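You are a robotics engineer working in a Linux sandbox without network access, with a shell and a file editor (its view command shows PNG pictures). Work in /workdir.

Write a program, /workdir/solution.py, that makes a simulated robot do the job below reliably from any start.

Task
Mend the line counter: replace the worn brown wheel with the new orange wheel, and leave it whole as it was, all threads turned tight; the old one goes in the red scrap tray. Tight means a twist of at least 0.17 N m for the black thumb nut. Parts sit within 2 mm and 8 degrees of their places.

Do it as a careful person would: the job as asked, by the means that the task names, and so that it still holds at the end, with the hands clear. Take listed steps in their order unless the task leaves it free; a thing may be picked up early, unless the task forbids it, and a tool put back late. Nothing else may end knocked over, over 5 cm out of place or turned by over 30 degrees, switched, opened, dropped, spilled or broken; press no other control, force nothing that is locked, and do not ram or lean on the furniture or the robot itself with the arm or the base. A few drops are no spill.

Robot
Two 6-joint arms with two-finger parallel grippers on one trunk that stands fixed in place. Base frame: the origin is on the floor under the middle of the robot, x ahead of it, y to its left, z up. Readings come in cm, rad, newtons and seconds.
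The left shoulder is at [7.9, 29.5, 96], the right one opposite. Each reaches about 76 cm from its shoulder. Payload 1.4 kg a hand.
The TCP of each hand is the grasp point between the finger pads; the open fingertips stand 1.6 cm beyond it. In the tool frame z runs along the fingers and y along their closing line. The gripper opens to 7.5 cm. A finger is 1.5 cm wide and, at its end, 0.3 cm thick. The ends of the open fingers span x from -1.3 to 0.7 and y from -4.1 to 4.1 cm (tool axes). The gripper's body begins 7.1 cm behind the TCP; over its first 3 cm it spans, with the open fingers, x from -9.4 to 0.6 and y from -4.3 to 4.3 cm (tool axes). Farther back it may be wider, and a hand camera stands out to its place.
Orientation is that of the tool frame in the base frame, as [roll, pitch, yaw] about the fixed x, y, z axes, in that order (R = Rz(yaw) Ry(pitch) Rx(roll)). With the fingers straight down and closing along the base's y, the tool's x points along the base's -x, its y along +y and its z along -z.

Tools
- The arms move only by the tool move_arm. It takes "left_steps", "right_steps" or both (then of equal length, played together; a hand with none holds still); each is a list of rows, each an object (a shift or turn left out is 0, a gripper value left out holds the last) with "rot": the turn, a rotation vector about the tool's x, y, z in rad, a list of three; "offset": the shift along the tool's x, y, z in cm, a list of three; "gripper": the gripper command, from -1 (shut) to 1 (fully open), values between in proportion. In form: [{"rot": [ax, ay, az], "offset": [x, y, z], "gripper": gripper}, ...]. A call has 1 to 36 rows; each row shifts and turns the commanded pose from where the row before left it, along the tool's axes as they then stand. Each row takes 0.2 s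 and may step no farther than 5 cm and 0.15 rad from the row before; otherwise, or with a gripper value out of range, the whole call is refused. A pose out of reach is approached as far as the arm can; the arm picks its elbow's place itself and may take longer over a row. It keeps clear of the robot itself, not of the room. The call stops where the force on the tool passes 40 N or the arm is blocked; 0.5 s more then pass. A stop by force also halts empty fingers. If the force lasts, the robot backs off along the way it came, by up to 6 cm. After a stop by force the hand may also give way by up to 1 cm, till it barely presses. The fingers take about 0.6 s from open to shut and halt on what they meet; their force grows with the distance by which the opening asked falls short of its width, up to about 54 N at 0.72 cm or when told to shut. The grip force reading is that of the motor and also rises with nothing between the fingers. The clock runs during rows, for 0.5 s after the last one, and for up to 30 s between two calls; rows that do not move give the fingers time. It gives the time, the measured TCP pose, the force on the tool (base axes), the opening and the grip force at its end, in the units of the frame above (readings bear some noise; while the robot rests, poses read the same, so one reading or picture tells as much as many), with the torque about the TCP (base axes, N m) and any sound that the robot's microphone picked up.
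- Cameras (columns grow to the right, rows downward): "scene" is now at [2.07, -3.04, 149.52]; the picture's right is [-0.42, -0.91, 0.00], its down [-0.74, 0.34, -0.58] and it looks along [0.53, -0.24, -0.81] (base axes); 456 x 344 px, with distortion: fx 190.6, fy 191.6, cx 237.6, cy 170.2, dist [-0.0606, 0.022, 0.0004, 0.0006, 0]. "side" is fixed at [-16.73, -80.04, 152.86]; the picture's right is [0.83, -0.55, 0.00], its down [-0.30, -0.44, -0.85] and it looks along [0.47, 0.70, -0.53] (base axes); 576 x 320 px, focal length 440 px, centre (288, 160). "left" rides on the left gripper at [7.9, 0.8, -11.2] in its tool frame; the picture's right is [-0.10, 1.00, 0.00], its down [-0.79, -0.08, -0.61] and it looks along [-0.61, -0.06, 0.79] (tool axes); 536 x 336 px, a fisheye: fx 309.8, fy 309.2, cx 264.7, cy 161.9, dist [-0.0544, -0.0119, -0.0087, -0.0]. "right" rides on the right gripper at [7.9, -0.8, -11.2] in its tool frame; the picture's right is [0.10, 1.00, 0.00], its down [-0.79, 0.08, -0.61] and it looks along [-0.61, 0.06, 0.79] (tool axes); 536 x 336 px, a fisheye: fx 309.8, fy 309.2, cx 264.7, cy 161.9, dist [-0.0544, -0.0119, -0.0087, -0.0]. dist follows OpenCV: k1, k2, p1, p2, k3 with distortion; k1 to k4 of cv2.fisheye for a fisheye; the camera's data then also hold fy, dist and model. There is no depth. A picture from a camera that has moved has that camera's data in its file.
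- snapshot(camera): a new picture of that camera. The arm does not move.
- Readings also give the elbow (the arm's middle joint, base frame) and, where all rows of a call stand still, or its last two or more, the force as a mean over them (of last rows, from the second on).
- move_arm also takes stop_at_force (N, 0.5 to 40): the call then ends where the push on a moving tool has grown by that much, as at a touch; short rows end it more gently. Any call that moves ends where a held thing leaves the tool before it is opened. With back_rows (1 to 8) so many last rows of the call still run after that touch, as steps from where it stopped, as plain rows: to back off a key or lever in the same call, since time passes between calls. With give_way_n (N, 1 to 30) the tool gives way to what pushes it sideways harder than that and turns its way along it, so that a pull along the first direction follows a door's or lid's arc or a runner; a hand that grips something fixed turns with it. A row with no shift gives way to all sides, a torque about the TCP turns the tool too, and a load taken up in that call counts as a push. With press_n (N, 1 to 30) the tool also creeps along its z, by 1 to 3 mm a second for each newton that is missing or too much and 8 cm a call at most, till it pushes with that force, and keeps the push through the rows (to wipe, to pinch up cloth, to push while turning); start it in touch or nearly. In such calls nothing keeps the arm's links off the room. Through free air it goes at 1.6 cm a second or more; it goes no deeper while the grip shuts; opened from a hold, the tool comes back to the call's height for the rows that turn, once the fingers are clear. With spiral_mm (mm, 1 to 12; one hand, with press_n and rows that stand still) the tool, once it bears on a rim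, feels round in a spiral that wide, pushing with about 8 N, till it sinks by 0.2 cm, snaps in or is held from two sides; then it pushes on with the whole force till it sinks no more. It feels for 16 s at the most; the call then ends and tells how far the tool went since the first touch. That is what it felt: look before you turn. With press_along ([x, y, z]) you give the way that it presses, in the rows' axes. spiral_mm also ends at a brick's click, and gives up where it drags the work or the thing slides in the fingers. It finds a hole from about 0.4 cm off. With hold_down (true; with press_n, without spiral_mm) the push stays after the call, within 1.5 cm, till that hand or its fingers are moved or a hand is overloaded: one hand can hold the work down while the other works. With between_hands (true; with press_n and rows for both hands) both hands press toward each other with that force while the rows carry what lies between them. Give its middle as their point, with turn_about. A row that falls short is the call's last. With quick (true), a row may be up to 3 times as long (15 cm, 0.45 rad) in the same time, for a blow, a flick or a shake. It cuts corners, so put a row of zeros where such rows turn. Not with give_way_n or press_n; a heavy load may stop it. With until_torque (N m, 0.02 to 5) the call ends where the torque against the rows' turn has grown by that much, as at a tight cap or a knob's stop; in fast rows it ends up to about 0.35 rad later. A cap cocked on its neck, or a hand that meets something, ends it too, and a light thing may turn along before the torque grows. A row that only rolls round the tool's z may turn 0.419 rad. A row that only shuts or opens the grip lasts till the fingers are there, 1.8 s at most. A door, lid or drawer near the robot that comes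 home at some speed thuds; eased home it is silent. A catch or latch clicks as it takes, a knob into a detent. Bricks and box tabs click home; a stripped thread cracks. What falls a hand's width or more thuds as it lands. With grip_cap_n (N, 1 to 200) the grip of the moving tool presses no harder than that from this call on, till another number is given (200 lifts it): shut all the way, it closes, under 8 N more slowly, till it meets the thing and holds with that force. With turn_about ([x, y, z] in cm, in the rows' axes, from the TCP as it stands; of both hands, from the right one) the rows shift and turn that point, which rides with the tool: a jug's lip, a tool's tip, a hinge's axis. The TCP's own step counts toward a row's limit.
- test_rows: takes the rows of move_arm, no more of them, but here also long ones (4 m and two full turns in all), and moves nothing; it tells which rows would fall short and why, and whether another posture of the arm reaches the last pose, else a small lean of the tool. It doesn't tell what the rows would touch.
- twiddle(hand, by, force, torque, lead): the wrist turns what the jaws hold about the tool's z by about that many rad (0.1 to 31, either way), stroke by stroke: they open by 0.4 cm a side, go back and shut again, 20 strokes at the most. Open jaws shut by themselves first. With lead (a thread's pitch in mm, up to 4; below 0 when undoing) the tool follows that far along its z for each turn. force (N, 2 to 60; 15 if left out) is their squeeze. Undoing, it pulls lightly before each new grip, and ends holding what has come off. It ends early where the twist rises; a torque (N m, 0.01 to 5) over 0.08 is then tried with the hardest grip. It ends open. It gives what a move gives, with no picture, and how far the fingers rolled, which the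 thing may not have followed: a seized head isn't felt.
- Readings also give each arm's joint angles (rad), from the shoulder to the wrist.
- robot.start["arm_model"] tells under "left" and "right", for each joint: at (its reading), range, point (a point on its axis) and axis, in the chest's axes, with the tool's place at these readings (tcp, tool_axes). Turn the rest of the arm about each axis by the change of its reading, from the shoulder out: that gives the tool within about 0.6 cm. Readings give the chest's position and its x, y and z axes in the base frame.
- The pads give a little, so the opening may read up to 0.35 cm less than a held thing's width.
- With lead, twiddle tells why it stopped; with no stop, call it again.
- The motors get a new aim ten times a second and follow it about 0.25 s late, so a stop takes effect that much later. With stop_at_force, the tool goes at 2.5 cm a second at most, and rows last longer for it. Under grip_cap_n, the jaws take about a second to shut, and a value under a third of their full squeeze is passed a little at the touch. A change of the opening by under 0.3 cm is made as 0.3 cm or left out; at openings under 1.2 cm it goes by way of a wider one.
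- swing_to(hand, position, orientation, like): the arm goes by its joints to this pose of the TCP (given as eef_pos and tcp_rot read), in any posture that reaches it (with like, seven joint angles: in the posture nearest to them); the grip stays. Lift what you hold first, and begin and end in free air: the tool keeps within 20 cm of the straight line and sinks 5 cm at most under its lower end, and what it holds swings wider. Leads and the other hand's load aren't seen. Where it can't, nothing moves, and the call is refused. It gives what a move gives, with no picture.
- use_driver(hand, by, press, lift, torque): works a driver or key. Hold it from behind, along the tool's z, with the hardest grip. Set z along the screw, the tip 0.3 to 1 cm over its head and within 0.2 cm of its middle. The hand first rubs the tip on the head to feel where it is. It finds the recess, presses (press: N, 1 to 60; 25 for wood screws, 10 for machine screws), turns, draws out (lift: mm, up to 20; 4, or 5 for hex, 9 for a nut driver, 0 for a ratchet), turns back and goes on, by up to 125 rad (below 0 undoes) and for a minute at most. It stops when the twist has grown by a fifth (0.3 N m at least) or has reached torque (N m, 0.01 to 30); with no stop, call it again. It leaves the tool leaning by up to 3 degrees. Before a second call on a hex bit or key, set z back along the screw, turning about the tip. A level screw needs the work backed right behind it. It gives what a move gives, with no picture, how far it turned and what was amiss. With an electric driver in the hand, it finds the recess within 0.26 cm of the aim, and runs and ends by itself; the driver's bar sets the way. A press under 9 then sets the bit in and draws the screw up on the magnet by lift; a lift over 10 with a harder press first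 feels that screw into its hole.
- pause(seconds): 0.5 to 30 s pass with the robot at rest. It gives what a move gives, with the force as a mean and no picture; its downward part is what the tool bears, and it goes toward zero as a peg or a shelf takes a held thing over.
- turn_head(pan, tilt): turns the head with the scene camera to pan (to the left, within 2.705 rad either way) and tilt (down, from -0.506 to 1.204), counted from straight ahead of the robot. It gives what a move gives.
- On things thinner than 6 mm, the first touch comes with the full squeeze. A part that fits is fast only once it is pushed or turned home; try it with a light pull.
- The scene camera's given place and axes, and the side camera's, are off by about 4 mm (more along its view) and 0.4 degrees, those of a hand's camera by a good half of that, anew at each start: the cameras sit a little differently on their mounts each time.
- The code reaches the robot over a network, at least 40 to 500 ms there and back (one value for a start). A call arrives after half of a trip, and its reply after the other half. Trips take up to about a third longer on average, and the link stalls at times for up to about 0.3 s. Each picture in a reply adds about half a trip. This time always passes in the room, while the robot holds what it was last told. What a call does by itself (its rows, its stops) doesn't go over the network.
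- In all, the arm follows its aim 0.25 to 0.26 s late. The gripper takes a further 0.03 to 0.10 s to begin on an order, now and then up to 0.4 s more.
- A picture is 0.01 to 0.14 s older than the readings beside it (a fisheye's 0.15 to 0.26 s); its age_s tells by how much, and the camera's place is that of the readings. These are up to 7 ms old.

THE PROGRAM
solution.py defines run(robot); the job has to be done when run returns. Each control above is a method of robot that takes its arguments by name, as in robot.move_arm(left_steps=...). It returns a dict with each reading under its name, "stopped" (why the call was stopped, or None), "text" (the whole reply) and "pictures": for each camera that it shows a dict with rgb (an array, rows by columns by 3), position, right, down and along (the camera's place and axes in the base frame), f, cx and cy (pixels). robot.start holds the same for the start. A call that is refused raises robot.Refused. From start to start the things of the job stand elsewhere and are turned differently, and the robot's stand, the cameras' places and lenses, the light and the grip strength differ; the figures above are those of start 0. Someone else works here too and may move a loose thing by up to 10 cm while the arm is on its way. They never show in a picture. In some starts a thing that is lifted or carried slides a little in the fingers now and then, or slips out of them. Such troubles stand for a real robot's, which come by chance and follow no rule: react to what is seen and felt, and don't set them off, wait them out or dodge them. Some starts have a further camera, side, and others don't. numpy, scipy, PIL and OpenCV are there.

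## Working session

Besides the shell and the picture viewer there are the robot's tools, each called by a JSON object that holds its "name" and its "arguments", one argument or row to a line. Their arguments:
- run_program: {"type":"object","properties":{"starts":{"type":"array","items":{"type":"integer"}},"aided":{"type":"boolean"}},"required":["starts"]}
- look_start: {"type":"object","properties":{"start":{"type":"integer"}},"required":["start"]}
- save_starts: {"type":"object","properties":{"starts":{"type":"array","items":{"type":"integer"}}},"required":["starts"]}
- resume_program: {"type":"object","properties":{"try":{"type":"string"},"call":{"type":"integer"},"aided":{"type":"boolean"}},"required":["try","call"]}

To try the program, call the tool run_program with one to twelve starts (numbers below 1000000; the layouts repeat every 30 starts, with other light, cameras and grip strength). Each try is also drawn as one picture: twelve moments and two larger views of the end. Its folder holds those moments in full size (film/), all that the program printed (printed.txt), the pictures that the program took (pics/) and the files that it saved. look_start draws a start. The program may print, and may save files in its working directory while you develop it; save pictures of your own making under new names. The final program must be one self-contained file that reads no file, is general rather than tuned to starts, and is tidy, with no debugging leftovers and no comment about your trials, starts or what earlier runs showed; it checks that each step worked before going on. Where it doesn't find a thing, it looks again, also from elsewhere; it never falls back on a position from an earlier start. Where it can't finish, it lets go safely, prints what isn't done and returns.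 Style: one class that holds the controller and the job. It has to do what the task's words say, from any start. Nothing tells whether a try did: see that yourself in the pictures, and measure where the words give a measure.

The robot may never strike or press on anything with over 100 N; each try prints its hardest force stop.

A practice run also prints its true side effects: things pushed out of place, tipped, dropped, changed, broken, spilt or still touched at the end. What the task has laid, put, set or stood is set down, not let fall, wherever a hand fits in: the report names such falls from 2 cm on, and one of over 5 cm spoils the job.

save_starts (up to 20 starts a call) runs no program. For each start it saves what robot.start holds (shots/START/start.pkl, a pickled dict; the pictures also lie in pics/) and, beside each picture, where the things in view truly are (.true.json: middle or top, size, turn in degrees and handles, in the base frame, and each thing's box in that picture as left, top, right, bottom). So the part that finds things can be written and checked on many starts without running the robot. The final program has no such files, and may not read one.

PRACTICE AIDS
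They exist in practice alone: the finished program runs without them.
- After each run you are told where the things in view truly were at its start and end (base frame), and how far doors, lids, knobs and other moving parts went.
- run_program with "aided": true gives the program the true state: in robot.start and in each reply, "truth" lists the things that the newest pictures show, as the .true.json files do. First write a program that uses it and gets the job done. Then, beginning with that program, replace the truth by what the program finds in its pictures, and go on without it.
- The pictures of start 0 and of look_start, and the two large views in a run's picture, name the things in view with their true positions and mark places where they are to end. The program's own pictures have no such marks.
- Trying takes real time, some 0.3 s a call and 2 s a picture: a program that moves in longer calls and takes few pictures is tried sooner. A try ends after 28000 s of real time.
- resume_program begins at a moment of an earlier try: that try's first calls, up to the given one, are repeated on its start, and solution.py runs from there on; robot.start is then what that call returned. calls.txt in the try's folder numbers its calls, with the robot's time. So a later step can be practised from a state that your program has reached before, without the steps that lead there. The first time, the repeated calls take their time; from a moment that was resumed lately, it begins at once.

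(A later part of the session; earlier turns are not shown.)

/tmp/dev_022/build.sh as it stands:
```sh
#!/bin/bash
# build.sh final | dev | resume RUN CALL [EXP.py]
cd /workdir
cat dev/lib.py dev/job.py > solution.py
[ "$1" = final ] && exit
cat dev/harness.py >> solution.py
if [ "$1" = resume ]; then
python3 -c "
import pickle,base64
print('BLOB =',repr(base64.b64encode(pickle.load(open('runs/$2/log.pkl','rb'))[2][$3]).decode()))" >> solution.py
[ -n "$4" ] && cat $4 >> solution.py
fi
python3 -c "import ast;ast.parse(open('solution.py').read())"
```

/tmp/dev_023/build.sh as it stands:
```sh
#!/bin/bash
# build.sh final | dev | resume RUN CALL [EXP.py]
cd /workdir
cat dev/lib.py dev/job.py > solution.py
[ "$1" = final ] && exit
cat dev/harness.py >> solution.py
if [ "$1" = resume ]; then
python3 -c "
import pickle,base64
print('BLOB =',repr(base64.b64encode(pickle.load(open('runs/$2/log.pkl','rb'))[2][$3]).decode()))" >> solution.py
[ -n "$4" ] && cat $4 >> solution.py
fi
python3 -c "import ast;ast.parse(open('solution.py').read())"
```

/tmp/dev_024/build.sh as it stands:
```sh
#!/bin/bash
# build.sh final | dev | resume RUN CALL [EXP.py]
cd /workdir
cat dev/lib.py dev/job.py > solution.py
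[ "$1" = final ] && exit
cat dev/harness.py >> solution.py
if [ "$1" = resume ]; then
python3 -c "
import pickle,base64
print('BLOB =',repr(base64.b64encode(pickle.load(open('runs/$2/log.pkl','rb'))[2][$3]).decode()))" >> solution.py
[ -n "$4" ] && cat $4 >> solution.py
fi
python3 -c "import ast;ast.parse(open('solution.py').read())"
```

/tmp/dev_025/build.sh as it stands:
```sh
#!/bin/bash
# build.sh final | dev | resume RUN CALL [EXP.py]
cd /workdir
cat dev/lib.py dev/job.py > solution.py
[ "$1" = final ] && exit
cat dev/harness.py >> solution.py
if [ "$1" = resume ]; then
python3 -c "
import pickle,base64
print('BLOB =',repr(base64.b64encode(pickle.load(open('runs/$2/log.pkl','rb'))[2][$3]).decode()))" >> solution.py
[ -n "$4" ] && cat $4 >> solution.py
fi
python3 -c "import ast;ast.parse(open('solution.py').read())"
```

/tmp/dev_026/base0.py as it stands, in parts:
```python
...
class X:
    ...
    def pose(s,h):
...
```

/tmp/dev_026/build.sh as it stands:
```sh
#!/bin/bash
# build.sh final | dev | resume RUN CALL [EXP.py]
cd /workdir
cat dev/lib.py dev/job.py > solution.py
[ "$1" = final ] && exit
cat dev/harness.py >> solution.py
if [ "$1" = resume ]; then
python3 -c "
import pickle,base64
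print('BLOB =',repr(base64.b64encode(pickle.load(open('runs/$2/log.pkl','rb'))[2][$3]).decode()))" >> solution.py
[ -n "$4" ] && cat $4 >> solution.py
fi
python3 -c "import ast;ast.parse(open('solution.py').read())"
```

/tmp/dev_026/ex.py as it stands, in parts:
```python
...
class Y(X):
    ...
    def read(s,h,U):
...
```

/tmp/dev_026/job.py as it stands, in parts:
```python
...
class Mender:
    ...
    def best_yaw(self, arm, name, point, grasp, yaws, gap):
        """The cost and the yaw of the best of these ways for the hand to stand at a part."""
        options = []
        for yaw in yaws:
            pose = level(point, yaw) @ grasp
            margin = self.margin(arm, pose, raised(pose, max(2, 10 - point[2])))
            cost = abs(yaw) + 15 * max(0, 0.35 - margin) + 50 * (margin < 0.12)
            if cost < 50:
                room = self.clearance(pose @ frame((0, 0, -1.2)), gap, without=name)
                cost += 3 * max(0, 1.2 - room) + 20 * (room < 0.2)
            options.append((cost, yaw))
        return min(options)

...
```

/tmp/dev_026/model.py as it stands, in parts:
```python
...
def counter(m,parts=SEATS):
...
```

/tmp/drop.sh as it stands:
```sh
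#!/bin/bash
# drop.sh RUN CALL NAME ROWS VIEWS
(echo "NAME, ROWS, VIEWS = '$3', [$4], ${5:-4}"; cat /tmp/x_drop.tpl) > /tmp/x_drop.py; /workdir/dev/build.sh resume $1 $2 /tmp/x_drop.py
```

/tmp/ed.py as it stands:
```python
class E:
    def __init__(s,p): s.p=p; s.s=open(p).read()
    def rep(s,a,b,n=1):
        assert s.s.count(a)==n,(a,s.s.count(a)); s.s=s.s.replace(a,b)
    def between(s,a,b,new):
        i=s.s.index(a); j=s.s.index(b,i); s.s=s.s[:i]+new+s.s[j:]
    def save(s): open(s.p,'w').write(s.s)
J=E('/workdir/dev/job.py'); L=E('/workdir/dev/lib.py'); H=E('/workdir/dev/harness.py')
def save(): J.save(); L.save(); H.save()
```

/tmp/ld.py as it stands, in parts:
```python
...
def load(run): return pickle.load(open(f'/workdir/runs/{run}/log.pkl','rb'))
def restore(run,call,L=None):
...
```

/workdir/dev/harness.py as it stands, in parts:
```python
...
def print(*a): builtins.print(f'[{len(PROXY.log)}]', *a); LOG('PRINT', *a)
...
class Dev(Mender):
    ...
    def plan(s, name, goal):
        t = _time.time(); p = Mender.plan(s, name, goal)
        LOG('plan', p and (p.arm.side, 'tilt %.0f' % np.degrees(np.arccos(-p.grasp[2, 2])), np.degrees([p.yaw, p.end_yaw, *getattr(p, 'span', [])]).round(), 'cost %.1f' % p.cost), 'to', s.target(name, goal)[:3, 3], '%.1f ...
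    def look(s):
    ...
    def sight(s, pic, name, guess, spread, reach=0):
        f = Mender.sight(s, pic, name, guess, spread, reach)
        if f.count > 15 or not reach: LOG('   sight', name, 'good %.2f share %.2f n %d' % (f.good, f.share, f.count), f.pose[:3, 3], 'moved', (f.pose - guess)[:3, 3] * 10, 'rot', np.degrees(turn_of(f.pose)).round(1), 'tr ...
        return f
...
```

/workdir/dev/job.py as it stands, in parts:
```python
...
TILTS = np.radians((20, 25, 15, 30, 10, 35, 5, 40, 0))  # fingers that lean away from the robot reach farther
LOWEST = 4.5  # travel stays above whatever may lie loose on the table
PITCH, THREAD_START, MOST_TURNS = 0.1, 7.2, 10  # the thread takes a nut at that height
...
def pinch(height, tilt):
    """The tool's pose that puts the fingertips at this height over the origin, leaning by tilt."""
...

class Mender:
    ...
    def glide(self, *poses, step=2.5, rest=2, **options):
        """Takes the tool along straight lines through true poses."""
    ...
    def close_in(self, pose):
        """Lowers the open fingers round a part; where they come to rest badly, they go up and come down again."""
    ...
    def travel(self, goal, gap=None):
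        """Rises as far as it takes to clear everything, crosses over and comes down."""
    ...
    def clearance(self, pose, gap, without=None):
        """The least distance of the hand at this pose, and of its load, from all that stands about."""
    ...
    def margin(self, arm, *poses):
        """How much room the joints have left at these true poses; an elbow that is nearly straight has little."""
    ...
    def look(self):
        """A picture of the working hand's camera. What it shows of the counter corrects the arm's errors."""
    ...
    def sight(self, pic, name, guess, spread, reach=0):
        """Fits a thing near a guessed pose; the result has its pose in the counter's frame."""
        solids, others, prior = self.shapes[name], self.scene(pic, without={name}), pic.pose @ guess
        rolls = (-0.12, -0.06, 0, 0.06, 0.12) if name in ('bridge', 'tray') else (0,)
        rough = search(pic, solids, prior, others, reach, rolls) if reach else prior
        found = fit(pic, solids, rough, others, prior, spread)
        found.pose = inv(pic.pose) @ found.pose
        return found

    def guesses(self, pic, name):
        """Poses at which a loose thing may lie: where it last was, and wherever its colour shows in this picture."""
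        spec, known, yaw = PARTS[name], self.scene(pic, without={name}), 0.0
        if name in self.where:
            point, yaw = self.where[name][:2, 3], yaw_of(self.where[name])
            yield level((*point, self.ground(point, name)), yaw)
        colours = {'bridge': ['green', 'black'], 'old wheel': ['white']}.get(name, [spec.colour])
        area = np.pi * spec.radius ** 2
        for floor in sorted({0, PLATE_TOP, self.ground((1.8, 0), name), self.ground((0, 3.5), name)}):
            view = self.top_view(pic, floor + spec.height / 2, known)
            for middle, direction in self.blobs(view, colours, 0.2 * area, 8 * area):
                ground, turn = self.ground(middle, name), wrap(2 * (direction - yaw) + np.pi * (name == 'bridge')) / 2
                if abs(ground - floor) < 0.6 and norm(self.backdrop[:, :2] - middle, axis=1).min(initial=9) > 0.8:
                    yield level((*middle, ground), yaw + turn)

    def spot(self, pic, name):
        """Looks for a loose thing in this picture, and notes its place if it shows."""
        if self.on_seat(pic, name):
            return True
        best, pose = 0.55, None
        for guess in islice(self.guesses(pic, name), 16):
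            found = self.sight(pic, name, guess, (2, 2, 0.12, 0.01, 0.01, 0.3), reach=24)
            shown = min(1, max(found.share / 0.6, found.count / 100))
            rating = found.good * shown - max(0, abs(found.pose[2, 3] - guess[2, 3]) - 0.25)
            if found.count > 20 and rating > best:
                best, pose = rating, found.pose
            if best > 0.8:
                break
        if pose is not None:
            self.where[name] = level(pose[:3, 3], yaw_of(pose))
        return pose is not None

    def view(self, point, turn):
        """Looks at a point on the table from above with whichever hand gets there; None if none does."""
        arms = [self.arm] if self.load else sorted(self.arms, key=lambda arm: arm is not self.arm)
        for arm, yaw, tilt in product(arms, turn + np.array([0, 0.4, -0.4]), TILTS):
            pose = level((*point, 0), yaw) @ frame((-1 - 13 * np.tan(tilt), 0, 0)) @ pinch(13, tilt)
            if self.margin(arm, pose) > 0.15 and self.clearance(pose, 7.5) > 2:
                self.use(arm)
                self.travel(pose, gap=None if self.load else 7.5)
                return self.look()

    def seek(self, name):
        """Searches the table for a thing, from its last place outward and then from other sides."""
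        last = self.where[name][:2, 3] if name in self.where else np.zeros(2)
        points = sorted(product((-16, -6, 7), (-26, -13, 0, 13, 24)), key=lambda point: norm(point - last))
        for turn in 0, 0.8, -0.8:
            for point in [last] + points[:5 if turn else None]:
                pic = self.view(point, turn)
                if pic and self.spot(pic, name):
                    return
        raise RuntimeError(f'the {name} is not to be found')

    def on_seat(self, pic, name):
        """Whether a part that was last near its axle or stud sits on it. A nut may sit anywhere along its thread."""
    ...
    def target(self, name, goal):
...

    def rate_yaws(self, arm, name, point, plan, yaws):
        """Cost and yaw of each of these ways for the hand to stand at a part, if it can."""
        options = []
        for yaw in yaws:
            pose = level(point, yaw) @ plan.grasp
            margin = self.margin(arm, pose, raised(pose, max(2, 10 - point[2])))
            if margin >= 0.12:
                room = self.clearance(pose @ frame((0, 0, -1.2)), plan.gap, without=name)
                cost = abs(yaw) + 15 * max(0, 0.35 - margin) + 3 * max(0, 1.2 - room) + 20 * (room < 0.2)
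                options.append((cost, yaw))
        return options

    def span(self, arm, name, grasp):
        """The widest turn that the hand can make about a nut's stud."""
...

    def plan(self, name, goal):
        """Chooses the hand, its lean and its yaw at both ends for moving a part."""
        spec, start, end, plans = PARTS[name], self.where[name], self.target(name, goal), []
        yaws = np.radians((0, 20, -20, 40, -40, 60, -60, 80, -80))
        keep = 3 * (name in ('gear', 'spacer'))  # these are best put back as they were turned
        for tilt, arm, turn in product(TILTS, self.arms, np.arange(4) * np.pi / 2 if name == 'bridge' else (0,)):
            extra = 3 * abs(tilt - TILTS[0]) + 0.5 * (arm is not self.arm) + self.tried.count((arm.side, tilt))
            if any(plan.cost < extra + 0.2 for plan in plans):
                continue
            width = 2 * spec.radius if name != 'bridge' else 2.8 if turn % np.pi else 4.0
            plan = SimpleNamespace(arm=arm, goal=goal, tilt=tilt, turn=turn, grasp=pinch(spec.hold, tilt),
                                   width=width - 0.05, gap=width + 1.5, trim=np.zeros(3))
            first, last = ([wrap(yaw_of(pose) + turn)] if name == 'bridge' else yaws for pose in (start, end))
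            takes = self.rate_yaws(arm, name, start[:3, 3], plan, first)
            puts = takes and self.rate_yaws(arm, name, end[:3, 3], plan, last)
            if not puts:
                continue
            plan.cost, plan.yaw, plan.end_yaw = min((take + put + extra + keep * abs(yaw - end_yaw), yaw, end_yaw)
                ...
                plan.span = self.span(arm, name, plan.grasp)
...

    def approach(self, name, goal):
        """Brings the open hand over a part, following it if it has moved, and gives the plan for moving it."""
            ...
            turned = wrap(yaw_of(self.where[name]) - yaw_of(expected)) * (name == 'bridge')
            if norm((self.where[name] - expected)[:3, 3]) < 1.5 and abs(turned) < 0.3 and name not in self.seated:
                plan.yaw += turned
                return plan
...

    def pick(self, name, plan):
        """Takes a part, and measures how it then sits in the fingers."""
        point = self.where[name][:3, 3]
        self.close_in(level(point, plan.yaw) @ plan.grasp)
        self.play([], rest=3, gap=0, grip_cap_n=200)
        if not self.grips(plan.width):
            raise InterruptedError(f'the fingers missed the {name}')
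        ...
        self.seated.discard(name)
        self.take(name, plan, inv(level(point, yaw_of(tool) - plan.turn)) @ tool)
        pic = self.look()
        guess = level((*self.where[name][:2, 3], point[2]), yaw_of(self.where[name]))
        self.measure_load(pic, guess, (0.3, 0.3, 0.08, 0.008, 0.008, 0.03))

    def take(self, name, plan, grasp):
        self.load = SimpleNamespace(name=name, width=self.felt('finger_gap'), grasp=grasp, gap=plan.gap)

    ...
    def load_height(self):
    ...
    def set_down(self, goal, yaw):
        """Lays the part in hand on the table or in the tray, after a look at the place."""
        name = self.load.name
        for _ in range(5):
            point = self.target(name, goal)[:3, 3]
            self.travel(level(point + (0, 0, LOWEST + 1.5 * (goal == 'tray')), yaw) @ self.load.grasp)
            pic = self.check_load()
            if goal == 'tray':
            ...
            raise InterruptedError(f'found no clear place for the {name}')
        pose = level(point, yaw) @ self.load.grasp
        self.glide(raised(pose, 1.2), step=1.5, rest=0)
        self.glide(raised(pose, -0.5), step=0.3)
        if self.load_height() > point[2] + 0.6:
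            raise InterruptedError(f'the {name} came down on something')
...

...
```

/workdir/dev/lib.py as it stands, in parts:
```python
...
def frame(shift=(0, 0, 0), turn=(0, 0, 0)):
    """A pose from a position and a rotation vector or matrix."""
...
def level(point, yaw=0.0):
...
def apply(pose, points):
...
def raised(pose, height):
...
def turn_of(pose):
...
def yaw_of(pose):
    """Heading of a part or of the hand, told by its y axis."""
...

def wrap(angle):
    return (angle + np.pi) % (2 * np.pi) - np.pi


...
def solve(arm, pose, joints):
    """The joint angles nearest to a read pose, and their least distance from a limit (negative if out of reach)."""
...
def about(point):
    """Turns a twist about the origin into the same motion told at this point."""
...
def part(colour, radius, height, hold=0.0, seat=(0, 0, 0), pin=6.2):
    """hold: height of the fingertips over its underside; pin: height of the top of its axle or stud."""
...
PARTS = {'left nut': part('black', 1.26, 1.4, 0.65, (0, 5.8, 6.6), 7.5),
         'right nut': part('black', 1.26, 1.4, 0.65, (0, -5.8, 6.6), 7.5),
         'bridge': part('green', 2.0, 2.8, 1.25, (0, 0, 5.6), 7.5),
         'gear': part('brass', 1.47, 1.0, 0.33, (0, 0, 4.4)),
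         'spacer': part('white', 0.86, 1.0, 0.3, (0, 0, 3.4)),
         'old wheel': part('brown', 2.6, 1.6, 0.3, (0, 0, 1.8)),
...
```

View /tmp/s.png

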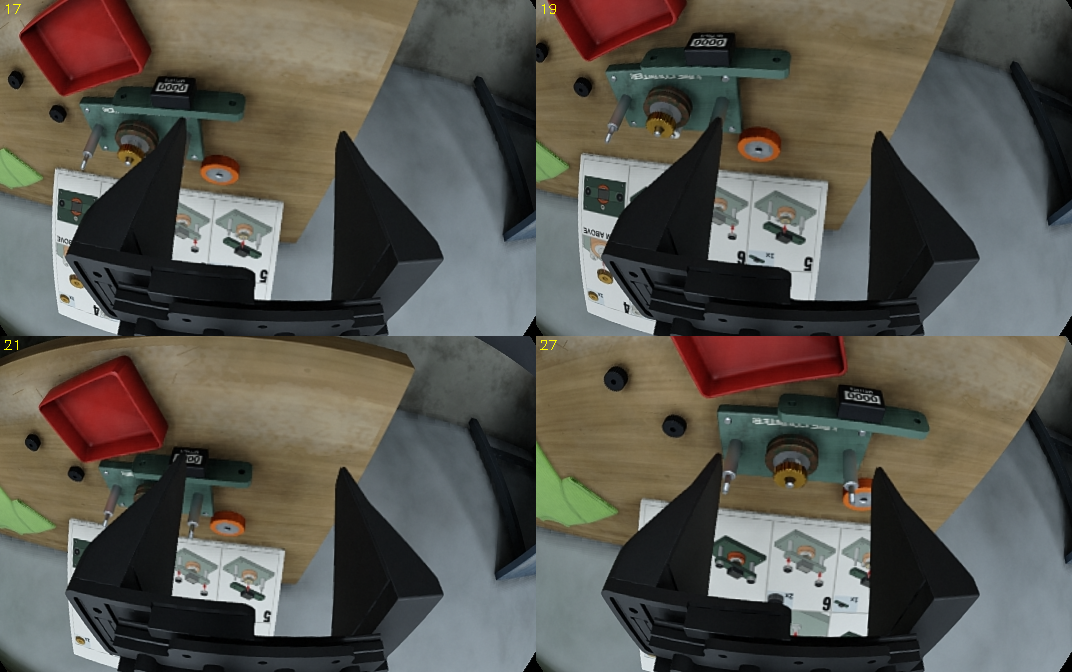

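```bash
cd /workdir && cat > /tmp/land.sh <<'EOF'
#!/bin/bash
for r in "$@"; do awk -v r=$r '/DROP/{printf "\n%s %s:",r,$0; w=1} w&&/sight/&&/true \(\(/{l=$0; sub(/.*true /,"",l); printf " %s",l; w=0} /PRINT|LANDED|STOPPED/{if($0!~/left the fingers/)printf " | %s",substr($0,1,100)}' /workdir/runs/$r/dbg.txt; done; echo
EOF
chmod +x /tmp/land.sh; /tmp/land.sh 028_start45; /tmp/drop.sh 024_start45 186 bridge 1,2,4
```

```text
028_start45 11 370 DROP 6 of 14: (([-7.6, 11.1, 0.]), -90.0, 0)
028_start45 72 474 DROP 5 of 14: (([-5.3, 10.1, 0.1]), -85.0, 93) | 89 501 LANDED (([-5.3, 10.1, 0.1]), -85.0, 93) | 89 501 Traceback (most recent call last): File "solution.py", line 1392, in run resume(m) ~~~~~~^^^ 
```

{"name": "resume_program", "arguments": {
  "try": "024_start45",
  "call": 186,
  "aided": true
}}

```text
start 45: the program ran to its end; ended at 395 s after 24 calls; force stops 0; side effects: none; picture: runs/029_start45/film.png
truly, at the start (base frame, cm): new orange wheel middle [54.5, -1.1, 74.8], turned -47.0 degrees; dial bridge middle [46.5, -10.5, 81.0], turned -90.0 degrees; black thumb nut middle [46.5, -4.7, 81.3], turned -90.0 degrees; black thumb nut middle [46.5, -16.3, 81.3], turned -90.0 degrees; worn brown wheel middle [46.5, -10.5, 76.6], turned -90.0 degrees; scrap tray top [35.2, -12.9, 74.4], turned 96.0 degrees; red scrap tray middle [35.2, -12.9, 75.5], turned 96.0 degrees; leaflet middle [72.0, -12.7, 87.3], turned -93.0 degrees
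truly, at the end (base frame, cm): new orange wheel middle [54.5, -1.1, 74.8], turned -47.0 degrees; white spacer middle [46.5, -10.5, 77.9], turned -90.0 degrees; brass counter gear middle [46.5, -10.5, 78.9], turned -90.0 degrees; dial bridge middle [40.0, -5.9, 75.5], turned -93.0 degrees; black thumb nut middle [38.2, -28.4, 74.7], turned -94.0 degrees; black thumb nut middle [44.9, -23.0, 74.7], turned -9.0 degrees; worn brown wheel middle [46.5, -10.5, 76.6], turned -90.0 degrees; scrap tray top [33.4, -13.4, 74.4], turned 106.0 degrees; red scrap tray middle [33.4, -13.4, 75.5], turned 106.0 degrees
[14] Trying again: the bridge left the fingers.
D', s.truth(NAME)); raise SystemError('enough')
                                                      ^^^^^^^^^^^^^^^^^^^^^^^^^^^
SystemError: enough
```

```bash
cd /workdir && /tmp/land.sh 029_start45; /tmp/drop.sh 024_start37 193 bridge 5,4,2,3,1
```

```text
029_start45 13 375 DROP 1 of 14: (([-6.5, 4.6, 0.1]), -93.0, 90) | 24 394 LANDED (([-6.5, 4.6, 0.1]), -93.0, 90) | 24 394 Traceback (most recent call last): File "solution.py", line 1392, in run resume(m) ~~~~~~^^^ 
```

{"name": "resume_program", "arguments": {
  "try": "024_start37",
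  "call": 193,
  "aided": true
}}

```text
start 37: the program ran to its end; ended at 787 s after 279 calls; force stops 0; side effects: none; picture: runs/030_start37/film.png
truly, at the start (base frame, cm): new orange wheel middle [53.9, 11.6, 74.8], turned -29.0 degrees; dial bridge middle [46.5, -0.5, 81.0], turned -90.0 degrees; black thumb nut middle [46.5, 5.3, 81.3], turned -90.0 degrees; black thumb nut middle [46.5, -6.3, 81.3], turned -90.0 degrees; worn brown wheel middle [46.5, -0.5, 76.6], turned -90.0 degrees; scrap tray top [39.5, -14.1, 74.4], turned -56.0 degrees; red scrap tray middle [39.5, -14.1, 75.5], turned -56.0 degrees; leaflet middle [71.4, -6.6, 87.3], turned -90.0 degrees
truly, at the end (base frame, cm): new orange wheel middle [53.9, 11.6, 74.8], turned -29.0 degrees; white spacer middle [46.5, -0.5, 77.9], turned -90.0 degrees; brass counter gear middle [46.5, -0.5, 78.9], turned -93.0 degrees; dial bridge middle [34.3, 3.7, 75.5], turned -31.0 degrees; black thumb nut middle [40.7, 17.2, 74.7], turned -73.0 degrees; black thumb nut middle [33.9, -7.0, 74.7], turned -39.0 degrees; worn brown wheel middle [46.5, -0.5, 76.6], turned -90.0 degrees; scrap tray top [39.0, -14.7, 74.4], turned -50.0 degrees; red scrap tray middle [39.0, -14.7, 75.5], turned -50.0 degrees; leaflet middle [71.4, -6.6, 87.3], turned -90.0 degrees
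[12] Trying again: the bridge left the fingers.
[77] Trying again: the bridge left the fingers.
[138] Trying again: the bridge left the fingers.
[203] Trying again: the bridge left the fingers.
[269] Trying again: the bridge left the fingers.
D', s.truth(NAME)); raise SystemError('enough')
                                                      ^^^^^^^^^^^^^^^^^^^^^^^^^^^
SystemError: enough
```

```bash
cd /workdir && /tmp/land.sh 030_start37
```

```text
030_start37 11 365 DROP 5 of 11: (([-9.6, 2.6, 0.]), -88.0, 0)
030_start37 76 470 DROP 4 of 11: (([-8.5, 1.8, 0.]), -91.0, 0)
030_start37 137 562 DROP 2 of 11: (([-9.9, 3. , 0.]), -82.0, 0)
030_start37 202 665 DROP 3 of 11: (([-6.2, 1.7, 0.]), -89.0, 0)
030_start37 268 771 DROP 1 of 11: (([-12.2, 4.2, 0.1]), -31.0, 93) | 279 787 LANDED (([-12.2, 4.2, 0.1]), -31.0, 93) | 279 787 Traceback (most recent call last): File "solution.py", line 1392, in run resume(m) ~~~~~~^^^
```

```bash
cd /workdir
cat > /tmp/t5.py <<'EOF'
exec(open('/tmp/ld.py').read())
def tipped(m,pic,name):
    out=[]; h=PARTS[name].height/2
    for guess in islice(m.guesses(pic,name),8):
        for roll in (np.pi/2,-np.pi/2,0,np.pi):
            g=guess@frame((0,0,h),(0,roll,0))@frame((0,0,-h))
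            f=m.sight(pic,name,g,(1.5,1.5,1.5,0.2,0.3,0.2),reach=36)
            low=apply(f.pose,m.edges[name])[:,2].min()-guess[2,3]
            shown=min(1,max(f.share/0.6,f.count/100))
            out.append((round(f.good*shown-max(0,abs(low)-0.4),2),round(f.good,2),int(f.count),round(np.degrees(roll)),apply(f.pose,(0,0,h)),f.pose[:3,2],round(np.degrees(yaw_of(f.pose))),round(low,1)))
    return sorted(out,key=lambda o:-o[0])
for run,first in ('027_start45',13),('028_start45',73),('029_start45',14),('030_start37',269),('024_start46',260):
    Lg=load(run); calls=[c for c in sorted(Lg[2]) if c>first and Lg[1][c-1][0]=='snapshot'][:4]
    print(run,[(t['centre'],t['yaw'],t['tilt']) for c in calls for t in Lg[1][c-1][2]['truth'] if 'bridge' in t['name']][:1])
    for c in calls:
        m=restore(run,c,Lg); pic=m.look(); t=time.time(); o=tipped(m,pic,'bridge')
        print(' ',c,len(o),'%.1fs'%(time.time()-t),*o[0] if o else [], '| next',[(x[0],x[3]) for x in o[1:4]])
EOF
python3 /tmp/t5.py 2>&1 | sed 's/np.float64//g' | cut -c1-200
```

```text
027_start45 [([40.2, -5.2, 75.5], -90.0, 90)]
  17 16 1.5s 0.91 0.91 117 -90 [-6.73  5.5   1.78] [-1.   -0.   -0.01] 0 0.3 | next [((0.33), 90), ((0.29), -90), ((0.2), 90)]
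  19 20 1.9s 0.92 0.92 136 -90 [-6.61  5.48  1.74] [-1. -0. -0.] 0 0.3 | next [((0.38), 90), ((0.3), 180), ((0.23), 0)]
  21 16 0.9s 0.72 0.87 82 -90 [-6.56  5.51  1.79] [-1.    0.    0.01] 0 0.3 | next [((0.61), 180), ((0.45), 0), ((0.44), 90)]
  23 28 1.7s 0.86 0.95 91 -90 [-6.62  5.53  1.75] [-1.  0.  0.] 0 0.3 | next [((0.37), 90), ((0.35), 0), ((0.34), -90)]
028_start45 [([41.2, -0.4, 75.5], -85.0, 93)]
  77 20 2.2s 0.99 0.99 120 90 [-5.45 10.21  1.51] [ 1.    0.07 -0.06] 4 -0.0 | next [((0.98), 90), ((0.54), -90), ((0.52), 0)]
  79 20 2.2s 0.97 0.97 133 90 [-5.52 10.24  1.59] [ 1.    0.07 -0.05] 4 0.1 | next [((0.74), 90), ((0.63), 0), ((0.26), -90)]
  81 16 2.0s 0.99 0.99 216 90 [-5.4  10.16  1.5 ] [ 1.    0.09 -0.04] 5 0.0 | next [((0.99), 90), ((0.51), 0), ((0.51), 0)]
  83 16 1.8s 0.96 0.96 136 90 [-5.5  10.22  1.58] [ 1.    0.07 -0.05] 4 0.1 | next [((0.96), 90), ((0.32), 0), ((0.32), -90)]
029_start45 [([40.0, -5.9, 75.5], -93.0, 90)]
  18 20 1.6s 0.85 0.85 114 -90 [-6.76  4.74  1.74] [-1.    0.05 -0.  ] -3 0.3 | next [((0.56), 180), ((0.41), 90), ((0.15), 180)]
  20 20 1.6s 0.88 0.88 119 -90 [-6.74  4.74  1.77] [-1.    0.04 -0.  ] -2 0.4 | next [((0.31), 180), ((0.2), -90), ((0.0), 90)]
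  22 16 1.2s 0.57 0.82 82 -90 [-7.25  4.85  2.31] [-0.99  0.09 -0.05] -5 0.5 | next [((0.51), 180), ((0.38), 0), ((0.35), 90)]
  24 28 2.3s 0.83 0.85 89 -90 [-6.7   4.75  1.69] [-1.    0.05  0.01] -3 0.3 | next [((0.45), 90), ((0.44), 180), ((0.37), 0)]
030_start37 [([34.3, 3.7, 75.5], -31.0, 93)]
  273 8 0.9s 0.95 0.95 166 -90 [-12.27   4.19   1.46] [-0.51 -0.86 -0.05] 59 -0.0 | next [((0.65), 180), ((0.53), 90), ((0.14), 0)]
  275 8 0.9s 0.41 0.5 57 90 [-8.39  3.45  2.46] [0.45 0.89 0.09] 64 -0.0 | next [((0.04), 90), ((-0.4), 0), ((-0.51), -90)]
  277 12 1.0s 0.94 0.94 154 -90 [-12.3    4.18   1.52] [-0.52 -0.85 -0.06] 59 0.0 | next [((0.73), 180), ((0.62), 90), ((0.37), -90)]
  279 16 1.2s 0.42 1.0 69 -90 [-12.03   3.86   0.95] [-0.51 -0.86 -0.  ] 59 -0.7 | next [((0.23), 180), ((0.12), 0), ((0.11), 90)]
024_start46 [([37.2, 7.8, 76.1], -53.0, 113)]
  264 12 1.3s 0.67 0.85 79 90 [-14.28   3.22   2.14] [ 0.75  0.53 -0.39] 38 0.1 | next [((0.17), -90), ((0.02), 90), ((0.0), 180)]
  266 12 1.2s 0.46 0.93 50 90 [-14.22   3.34   1.88] [ 0.78  0.49 -0.38] 36 -0.4 | next [((0.23), 180), ((0.19), 0), ((0.16), 0)]
  268 12 1.2s 0.35 0.35 47 90 [-3.92  5.29  2.69] [ 0.95 -0.05  0.3 ] -5 0.3 | next [((0.17), 180), ((0.08), 180), ((-0.11), -90)]
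  270 16 1.6s 0.84 0.84 120 90 [-14.28   3.3    2.06] [ 0.76  0.51 -0.4 ] 37 -0.0 | next [((0.62), 0), ((0.43), -90), ((0.35), 180)]
```

```bash
cd /workdir && cat > /tmp/e4.py <<'EOF'
exec(open('/tmp/ed.py').read())
L.rep("""def wrap(angle):""","""def tipped(pose):
    return pose[2, 2] < np.cos(0.14)


def wrap(angle):""")
J.rep("LOWEST = 4.5","LEANS = np.radians(np.arange(-30, 41, 10))  # all that keeps the hand and its camera off the table\nYAWS = np.radians((0, 20, -20, 40, -40, 60, -60, 80, -80))\nLOWEST = 4.5")
J.rep("""            point, yaw = self.where[name][:2, 3], yaw_of(self.where[name])
""","""            point, yaw = apply(self.where[name], (0, 0, spec.height / 2))[:2], yaw_of(self.where[name])
""")
J.rep("""        if self.on_seat(pic, name):
            return True
        best, pose = 0.55, None
""","""        if self.on_seat(pic, name) or name in self.where and tipped(self.where[name]) and self.spot_tipped(pic, name):
            return True
        best, pose = 0.55, None
""")
J.rep("""    def view(self, point, turn):""",'''    def spot_tipped(self, pic, name):
        """Looks for a part that has fallen and now leans on something or lies on its side."""
        middle = np.array([0, 0, PARTS[name].height / 2])
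        rolls = (0, np.pi / 2, -np.pi / 2) if name == 'bridge' else (0, 0.4, -0.4)
        best, pose = 0.8, None
        for guess, roll in product(islice(self.guesses(pic, name), 8), rolls):
            rolled = guess @ frame(middle, (0, roll, 0)) @ frame(-middle)
            found = self.sight(pic, name, rolled, (1.5, 1.5, 1.5, 0.3, 0.3, 0.2), reach=36)
            low = apply(found.pose, self.edges[name])[:, 2].min()
            if found.count > 30 and -0.5 < low < guess[2, 3] + 0.5 and found.rating > best:
                best, pose = found.rating, found.pose
        if pose is not None:
            self.where[name] = pose if tipped(pose) else level(pose[:3, 3], yaw_of(pose))
        return pose is not None

    def view(self, point, turn):''')
J.rep("""        found.pose = inv(pic.pose) @ found.pose
""","""        found.pose = inv(pic.pose) @ found.pose
        found.rating = found.good * min(1, max(found.share / 0.6, found.count / 100))
""")
J.rep("""            shown = min(1, max(found.share / 0.6, found.count / 100))
            rating = found.good * shown - max(""","""            rating = found.rating - max(""")
J.rep("""                if pic and self.spot(pic, name):
                    return
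""","""                if pic and (name != 'tray' and self.spot_tipped(pic, name) and tipped(self.where[name]) or self.spot(pic, name)):
                    return
""")
J.rep("def rate_yaws(self, arm, name, point, plan, yaws):","def rate_yaws(self, arm, name, point, grasp, gap, yaws):")
J.rep("pose = level(point, yaw) @ plan.grasp\n            margin","pose = level(point, yaw) @ grasp\n            margin")
J.rep("frame((0, 0, -1.2)), plan.gap, without","frame((0, 0, -1.2)), gap, without")
J.between("    def plan(self, name, goal):","    def approach(self",'''    def draft(self, arm, name, goal, tilt, turn):
        """The start of a plan; turn is the hand's yaw against the part, lie the part's pose when it is let go."""
        width = 2.8 if name == 'bridge' and abs(np.sin(turn)) > 0.5 else 2 * PARTS[name].radius
        return SimpleNamespace(arm=arm, goal=goal, tilt=tilt, turn=turn, grasp=pinch(PARTS[name].hold, tilt),
                               width=width - 0.05, gap=width + 1.5, lie=np.eye(4), trim=np.zeros(3))

    def plan(self, name, goal):
        """Chooses the hand, its lean and its yaw at both ends for moving a part."""
        start, end, plans = self.where[name], self.target(name, goal), []
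        if tipped(start):
            return self.plan_righting(name)
        keep = 3 * (name in ('gear', 'spacer'))  # these are best put back as they were turned
        for tilt, arm, turn in product(TILTS, self.arms, np.arange(4) * np.pi / 2 if name == 'bridge' else (0,)):
            extra = 3 * abs(tilt - TILTS[0]) + 0.5 * (arm is not self.arm) + self.tried.count((arm.side, tilt))
            if any(plan.cost < extra + 0.2 for plan in plans):
                continue
            plan = self.draft(arm, name, goal, tilt, turn)
            first, last = ([wrap(yaw_of(pose) + turn)] if name == 'bridge' else YAWS for pose in (start, end))
            takes = self.rate_yaws(arm, name, start[:3, 3], plan.grasp, plan.gap, first)
            puts = takes and self.rate_yaws(arm, name, end[:3, 3], plan.grasp, plan.gap, last)
            if not puts:
                continue
            plan.cost, plan.yaw, plan.end_yaw = min((take + put + extra + keep * abs(yaw - end_yaw), yaw, end_yaw)
                                                    for (take, yaw), (put, end_yaw) in product(takes, puts))
            if 'nut' in name and (name in self.seated or goal == 'seat'):
                plan.span = self.span(arm, name, plan.grasp)
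                plan.cost += 1.5 * (3.5 - np.ptp(plan.span)) + 50 * (np.ptp(plan.span) < 1)
            plans.append(plan)
        return min((plan for plan in plans if plan.cost < 50), key=lambda plan: plan.cost, default=None)

    def plan_righting(self, name):
        """A tipped part is taken along the axis that it has tipped about. On the way to the table the hand
        changes its lean by enough for the part to fall flat when it is let go."""
        start, end, plans = self.where[name], self.target(name, 'table'), []
        heading = np.arctan2(start[1, 2], start[0, 2]) - yaw_of(start)
        if name == 'bridge':
            heading = np.round(heading / (np.pi / 2)) * np.pi / 2
        held_at = apply(start, (0, 0, 2.0 if name == 'bridge' else PARTS[name].height / 2))
        for arm, turn, tilt, end_tilt in product(self.arms, wrap(heading + np.array([0, np.pi])), LEANS, LEANS):
            plan = self.draft(arm, name, 'table', tilt, turn)
            plan.yaw = wrap(yaw_of(start) + turn)
            take = level(held_at, plan.yaw) @ pinch(0, tilt)
            lie = pinch(0, end_tilt) @ inv(take) @ start
            left = np.arccos(min(lie[2, 2], 1))
            if left > 0.95 or left > 0.6 * np.arccos(start[2, 2]):
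                continue
            height = -apply(lie, self.edges[name])[:, 2].min()
            plan.grasp, plan.lie = inv(level(start[:3, 3], plan.yaw)) @ take, level((0, 0, height), turn) @ lie
            takes = self.rate_yaws(arm, name, start[:3, 3], plan.grasp, plan.gap, [plan.yaw])
            puts = takes and self.rate_yaws(arm, name, end[:3, 3], pinch(height, end_tilt), plan.gap,
                                            [turn] if name == 'bridge' else YAWS[:5])
            if puts:
                plan.cost, plan.end_yaw = min(puts)
                plan.cost += takes[0][0] + 8 * left ** 2 + self.tried.count((arm.side, tilt))
                plans.append(plan)
        return min(plans, key=lambda plan: plan.cost, default=None)

''')
J.rep("""            if norm((self.where[name] - expected)[:3, 3]) < 1.5 and abs(turned) < 0.3 and name not in self.seated:
""","""            moved = norm((self.where[name] - expected)[:3, 3]) > 1.5 or tipped(inv(expected) @ self.where[name])
            if not moved and abs(turned) < 0.3 and name not in self.seated:
""")
J.rep("""        point = self.where[name][:3, 3]
        self.close_in(level(point, plan.yaw) @ plan.grasp)
""","""        point = self.where[name][:3, 3]
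        lean = inv(level(point, yaw_of(self.where[name]))) @ self.where[name]
        self.close_in(level(point, plan.yaw) @ plan.grasp)
""")
J.rep("""inv(level(point, yaw_of(tool) - plan.turn)) @ tool)
        pic = self.look()
        guess = level((*self.where[name][:2, 3], point[2]), yaw_of(self.where[name]))
""","""inv(level(point, yaw_of(tool) - plan.turn) @ lean) @ tool)
        pic = self.look()
        guess = level((*self.where[name][:2, 3], point[2]), yaw_of(self.where[name])) @ lean
""")
J.rep("grasp=grasp, gap=plan.gap)","grasp=grasp, gap=plan.gap, lie=plan.lie)")
J.rep("""        name = self.load.name
        for _ in range(5):
            point = self.target(name, goal)[:3, 3]
            self.travel(level(point + (0, 0, LOWEST + 1.5 * (goal == 'tray')), yaw) @ self.load.grasp)
""","""        name, lie = self.load.name, self.load.lie
        for _ in range(5):
            point = self.target(name, goal)[:3, 3]
            self.travel(level(point + (0, 0, LOWEST + 1.5 * (goal == 'tray')), yaw) @ lie @ self.load.grasp)
""")
J.rep("""        pose = level(point, yaw) @ self.load.grasp
        self.glide(raised(pose, 1.2)""","""        pose = level(point, yaw) @ lie @ self.load.grasp
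        self.glide(raised(pose, 1.2)""")
J.rep("if self.load_height() > point[2] + 0.6:","if self.load_height() > point[2] + lie[2, 3] + 0.6:")
H.rep("'to', s.target(name, goal)[:3, 3],","'lie', p and np.degrees(turn_of(p.lie)).round(), 'to', s.target(name, goal)[:3, 3],")
H.rep("'tilt %.0f' % np.degrees(np.arccos(-p.grasp[2, 2]))","'tilt %.0f' % np.degrees(p.tilt)")
H.rep("if f.count > 15 or not reach:","if f.count > 15 and f.good > 0.5 or not reach:")
save()
EOF
python3 /tmp/e4.py
cat > /tmp/t6.py <<'EOF'
exec(open('/tmp/ld.py').read())
for run,first in ('027_start45',13),('028_start45',73),('029_start45',14),('030_start37',269),('024_start46',260):
    Lg=load(run); calls=[c for c in sorted(Lg[2]) if c>first and Lg[1][c-1][0]=='snapshot'][:4]
    for c in calls:
        m=restore(run,c,Lg); pic=m.look(); m.tried=[]
        if m.spot_tipped(pic,'bridge'):
            t=time.time(); p=m.plan('bridge','table')
            print(run,c,m.where['bridge'][:3,3],m.where['bridge'][:3,2],'%.1fs'%(time.time()-t),p and (p.arm.side,np.degrees([p.tilt,p.yaw,p.end_yaw,p.turn]).round(),np.degrees(turn_of(p.lie)).round(),p.lie[:3,3],round(p.cost,1)),m.spots['bridge'][:2,3]); break
EOF
python3 /tmp/t6.py 2>&1 | sed 's/np.float64//g;s/array//g' | cut -c1-220
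```

```text
027_start45 17 [-5.33  5.51  1.78] [-1.   -0.   -0.01] 1.5s ('left', ([40.,  0.,  0.,  0.]), ([ -0., -50.,   0.]), ([1.54, 0.  , 1.11]), (8.0)) [-10.4  14.4]
028_start45 77 [-6.85 10.12  1.59] [ 1.    0.07 -0.06] 0.8s None [-10.4  14.4]
029_start45 18 [-5.37  4.68  1.76] [-1.    0.04 -0.01] 1.5s ('left', ([40., -3.,  0.,  0.]), ([ -0., -50.,   0.]), ([1.54, 0.  , 1.09]), (7.4)) [-10.4  14.4]
030_start37 273 [-11.55   5.39   1.54] [-0.51 -0.86 -0.05] 1.0s ('right', ([40., 59.,  0.,  0.]), ([  0., -53.,  -0.]), ([ 1.6 , -0.  ,  1.16]), (10.5)) [-9.6  2.8]
024_start46 270 [-15.36   2.59   2.62] [ 0.76  0.51 -0.4 ] 0.4s ('left', ([-30.,  37.,   0.,   0.]), ([ 0., 44., -8.]), ([-1.37,  0.11,  1.28]), (7.7)) [-10.8   9.2]
```

```bash
cd /workdir && cat > /tmp/t7.py <<'EOF'
exec(open('/tmp/ld.py').read())
m=restore('028_start45',77); print(m.arms[0].limits)
for arm in m.arms:
  for pt,yaw in ((-10.4,14.4),0),((-5.4,10.1),0.08),((-16,10),0),((-12,-12),0):
    o=[]
    for t in LEANS:
        p=level((*pt,1.5),yaw)@pinch(0,t); j,r=solve(arm,m.counter@p,arm.home)
        o.append('%d:%.2f/%.2f(j%d)'%(round(np.degrees(t)),m.margin(arm,p),m.margin(arm,raised(p,8.5)),np.minimum(j-arm.limits[0],arm.limits[1]-j).argmin()))
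    print(arm.side,pt,*o)
m.look(); pic=m.look(); m.spot_tipped(pic,'bridge')
for t in LEANS: print(round(np.degrees(t)),round(m.clearance(level(apply(m.where['bridge'],(0,0,2)),0.08)@pinch(0,t)@frame((0,0,-1.2)),5.5,'bridge'),2),end='; ')
EOF
python3 /tmp/t7.py 2>&1 | cut -c1-220
```

```text
[[-2.55 -1.51  0.4  -1.51  0.06 -2.03]
 [ 2.99  2.03  3.02  1.51  3.08  2.03]]
left (-10.4, 14.4) -30:-1.00/-1.00(j3) -20:0.10/-1.00(j3) -10:0.41/0.16(j3) 0:0.53/0.40(j3) 10:0.62/0.57(j3) 20:0.69/0.64(j3) 30:0.76/0.71(j2) 40:0.81/0.78(j2)
left (-5.4, 10.1) -30:-1.00/-1.00(j3) -20:-1.00/-1.00(j2) -10:-1.00/-1.00(j2) 0:0.32/0.08(j3) 10:0.45/0.38(j3) 20:0.54/0.49(j3) 30:0.61/0.57(j4) 40:0.67/0.64(j4)
left (-16, 10) -30:-1.00/-1.00(j3) -20:0.26/0.02(j3) -10:0.49/0.25(j3) 0:0.57/0.44(j3) 10:0.64/0.59(j3) 20:-1.00/0.65(j3) 30:-1.00/0.71(j2) 40:-1.00/-1.00(j2)
left (-12, -12) -30:-1.00/-1.00(j2) -20:-1.00/-1.00(j2) -10:-1.00/-1.00(j2) 0:-1.00/-1.00(j2) 10:-1.00/-1.00(j2) 20:-1.00/-1.00(j2) 30:-1.00/-1.00(j2) 40:-1.00/-1.00(j2)
right (-10.4, 14.4) -30:-1.00/-1.00(j2) -20:-1.00/-1.00(j2) -10:0.10/-1.00(j3) 0:0.37/0.18(j3) 10:0.48/0.42(j3) 20:0.56/0.51(j3) 30:0.63/0.59(j4) 40:0.68/0.65(j4)
right (-5.4, 10.1) -30:-1.00/-1.00(j3) -20:-1.00/-1.00(j2) -10:-1.00/-1.00(j2) 0:0.32/0.07(j3) 10:0.46/0.40(j3) 20:0.56/0.51(j3) 30:0.64/0.60(j4) 40:0.71/0.68(j4)
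right (-16, 10) -30:-1.00/-1.00(j3) -20:0.28/0.04(j3) -10:0.50/0.26(j3) 0:0.58/0.46(j3) 10:0.65/0.60(j3) 20:-1.00/0.66(j3) 30:-1.00/0.72(j2) 40:-1.00/-1.00(j2)
right (-12, -12) -30:0.17/-1.00(j3) -20:0.42/0.18(j3) -10:0.65/0.39(j3) 0:0.73/0.61(j3) 10:0.81/0.76(j2) 20:0.66/0.80(j2) 30:0.47/0.61(j2) 40:0.30/0.42(j2)
-30 0.33; -20 0.67; -10 0.84; 0 1.05; 10 1.25; 20 1.45; 30 1.64; 40 1.71; 
```

```bash
cd /workdir && cat > /tmp/e5.py <<'EOF'
exec(open('/tmp/ed.py').read())
J.rep("np.arange(-30, 41, 10)","np.arange(-20, 51, 10)")
J.rep("            if left > 0.95 or left > 0.6 * np.arccos(start[2, 2]):\n","            if left > 0.75 * np.arccos(start[2, 2]):\n")
J.rep("8 * left ** 2","20 * left ** 2")
save()
EOF
python3 /tmp/e5.py; python3 /tmp/t6.py 2>&1 | sed 's/np.float64//g;s/array//g' | cut -c1-220; /tmp/drop.sh 024_start45 186 bridge 3,1,5,2 12
```

```text
027_start45 17 [-5.33  5.51  1.78] [-1.   -0.   -0.01] 0.9s ('left', ([50.,  0.,  0.,  0.]), ([ -0., -40.,   0.]), ([1.29, 0.  , 0.94]), (11.8)) [-10.4  14.4]
028_start45 77 [-6.85 10.12  1.59] [ 1.    0.07 -0.06] 1.3s ('left', ([10.,  4.,  0.,  0.]), ([-1., 53., -1.]), ([-1.6 ,  0.  ,  1.24]), (17.3)) [-10.4  14.4]
029_start45 18 [-5.37  4.68  1.76] [-1.    0.04 -0.01] 1.4s ('left', ([50., -3.,  0.,  0.]), ([ -0., -40.,   0.]), ([1.3 , 0.  , 0.92]), (10.9)) [-10.4  14.4]
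030_start37 273 [-11.55   5.39   1.54] [-0.51 -0.86 -0.05] 1.0s ('right', ([50., 59.,  0.,  0.]), ([  0., -43.,  -0.]), ([ 1.37, -0.  ,  0.99]), (15.0)) [-9.6  2.8]
024_start46 270 [-15.36   2.59   2.62] [ 0.76  0.51 -0.4 ] 0.8s ('left', ([-20.,  37.,   0.,   0.]), ([ 0., 44., -8.]), ([-1.37,  0.11,  1.28]), (12.5)) [-10.8   9.2]
```

{"name": "resume_program", "arguments": {
  "try": "024_start45",
  "call": 186,
  "aided": true
}}

```text
start 45: the program ran to its end; ended at 941 s after 316 calls; force stops 0; side effects: none; picture: runs/031_start45/film.png
truly, at the start (base frame, cm): new orange wheel middle [54.5, -1.1, 74.8], turned -47.0 degrees; dial bridge middle [46.5, -10.5, 81.0], turned -90.0 degrees; black thumb nut middle [46.5, -4.7, 81.3], turned -90.0 degrees; black thumb nut middle [46.5, -16.3, 81.3], turned -90.0 degrees; worn brown wheel middle [46.5, -10.5, 76.6], turned -90.0 degrees; scrap tray top [35.2, -12.9, 74.4], turned 96.0 degrees; red scrap tray middle [35.2, -12.9, 75.5], turned 96.0 degrees; leaflet middle [72.0, -12.7, 87.3], turned -93.0 degrees
truly, at the end (base frame, cm): new orange wheel middle [54.5, -1.1, 74.8], turned -47.0 degrees; brass counter gear middle [46.5, -10.5, 78.9], turned -90.0 degrees; dial bridge middle [46.5, -10.5, 81.0], turned -90.0 degrees; black thumb nut middle [38.2, -28.4, 74.7], turned -94.0 degrees; black thumb nut middle [44.9, -23.0, 74.7], turned -9.0 degrees; worn brown wheel middle [46.5, -10.5, 76.6], turned -90.0 degrees; scrap tray top [28.7, -14.9, 74.4], turned 119.0 degrees; red scrap tray middle [28.7, -14.9, 75.5], turned 119.0 degrees; leaflet middle [72.0, -12.7, 87.3], turned -93.0 degrees
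[12] Trying again: the bridge left the fingers.
[105] Trying again: the bridge left the fingers.
[201] Trying again: the bridge left the fingers.
[266] Trying again: the bridge left the fingers.
```

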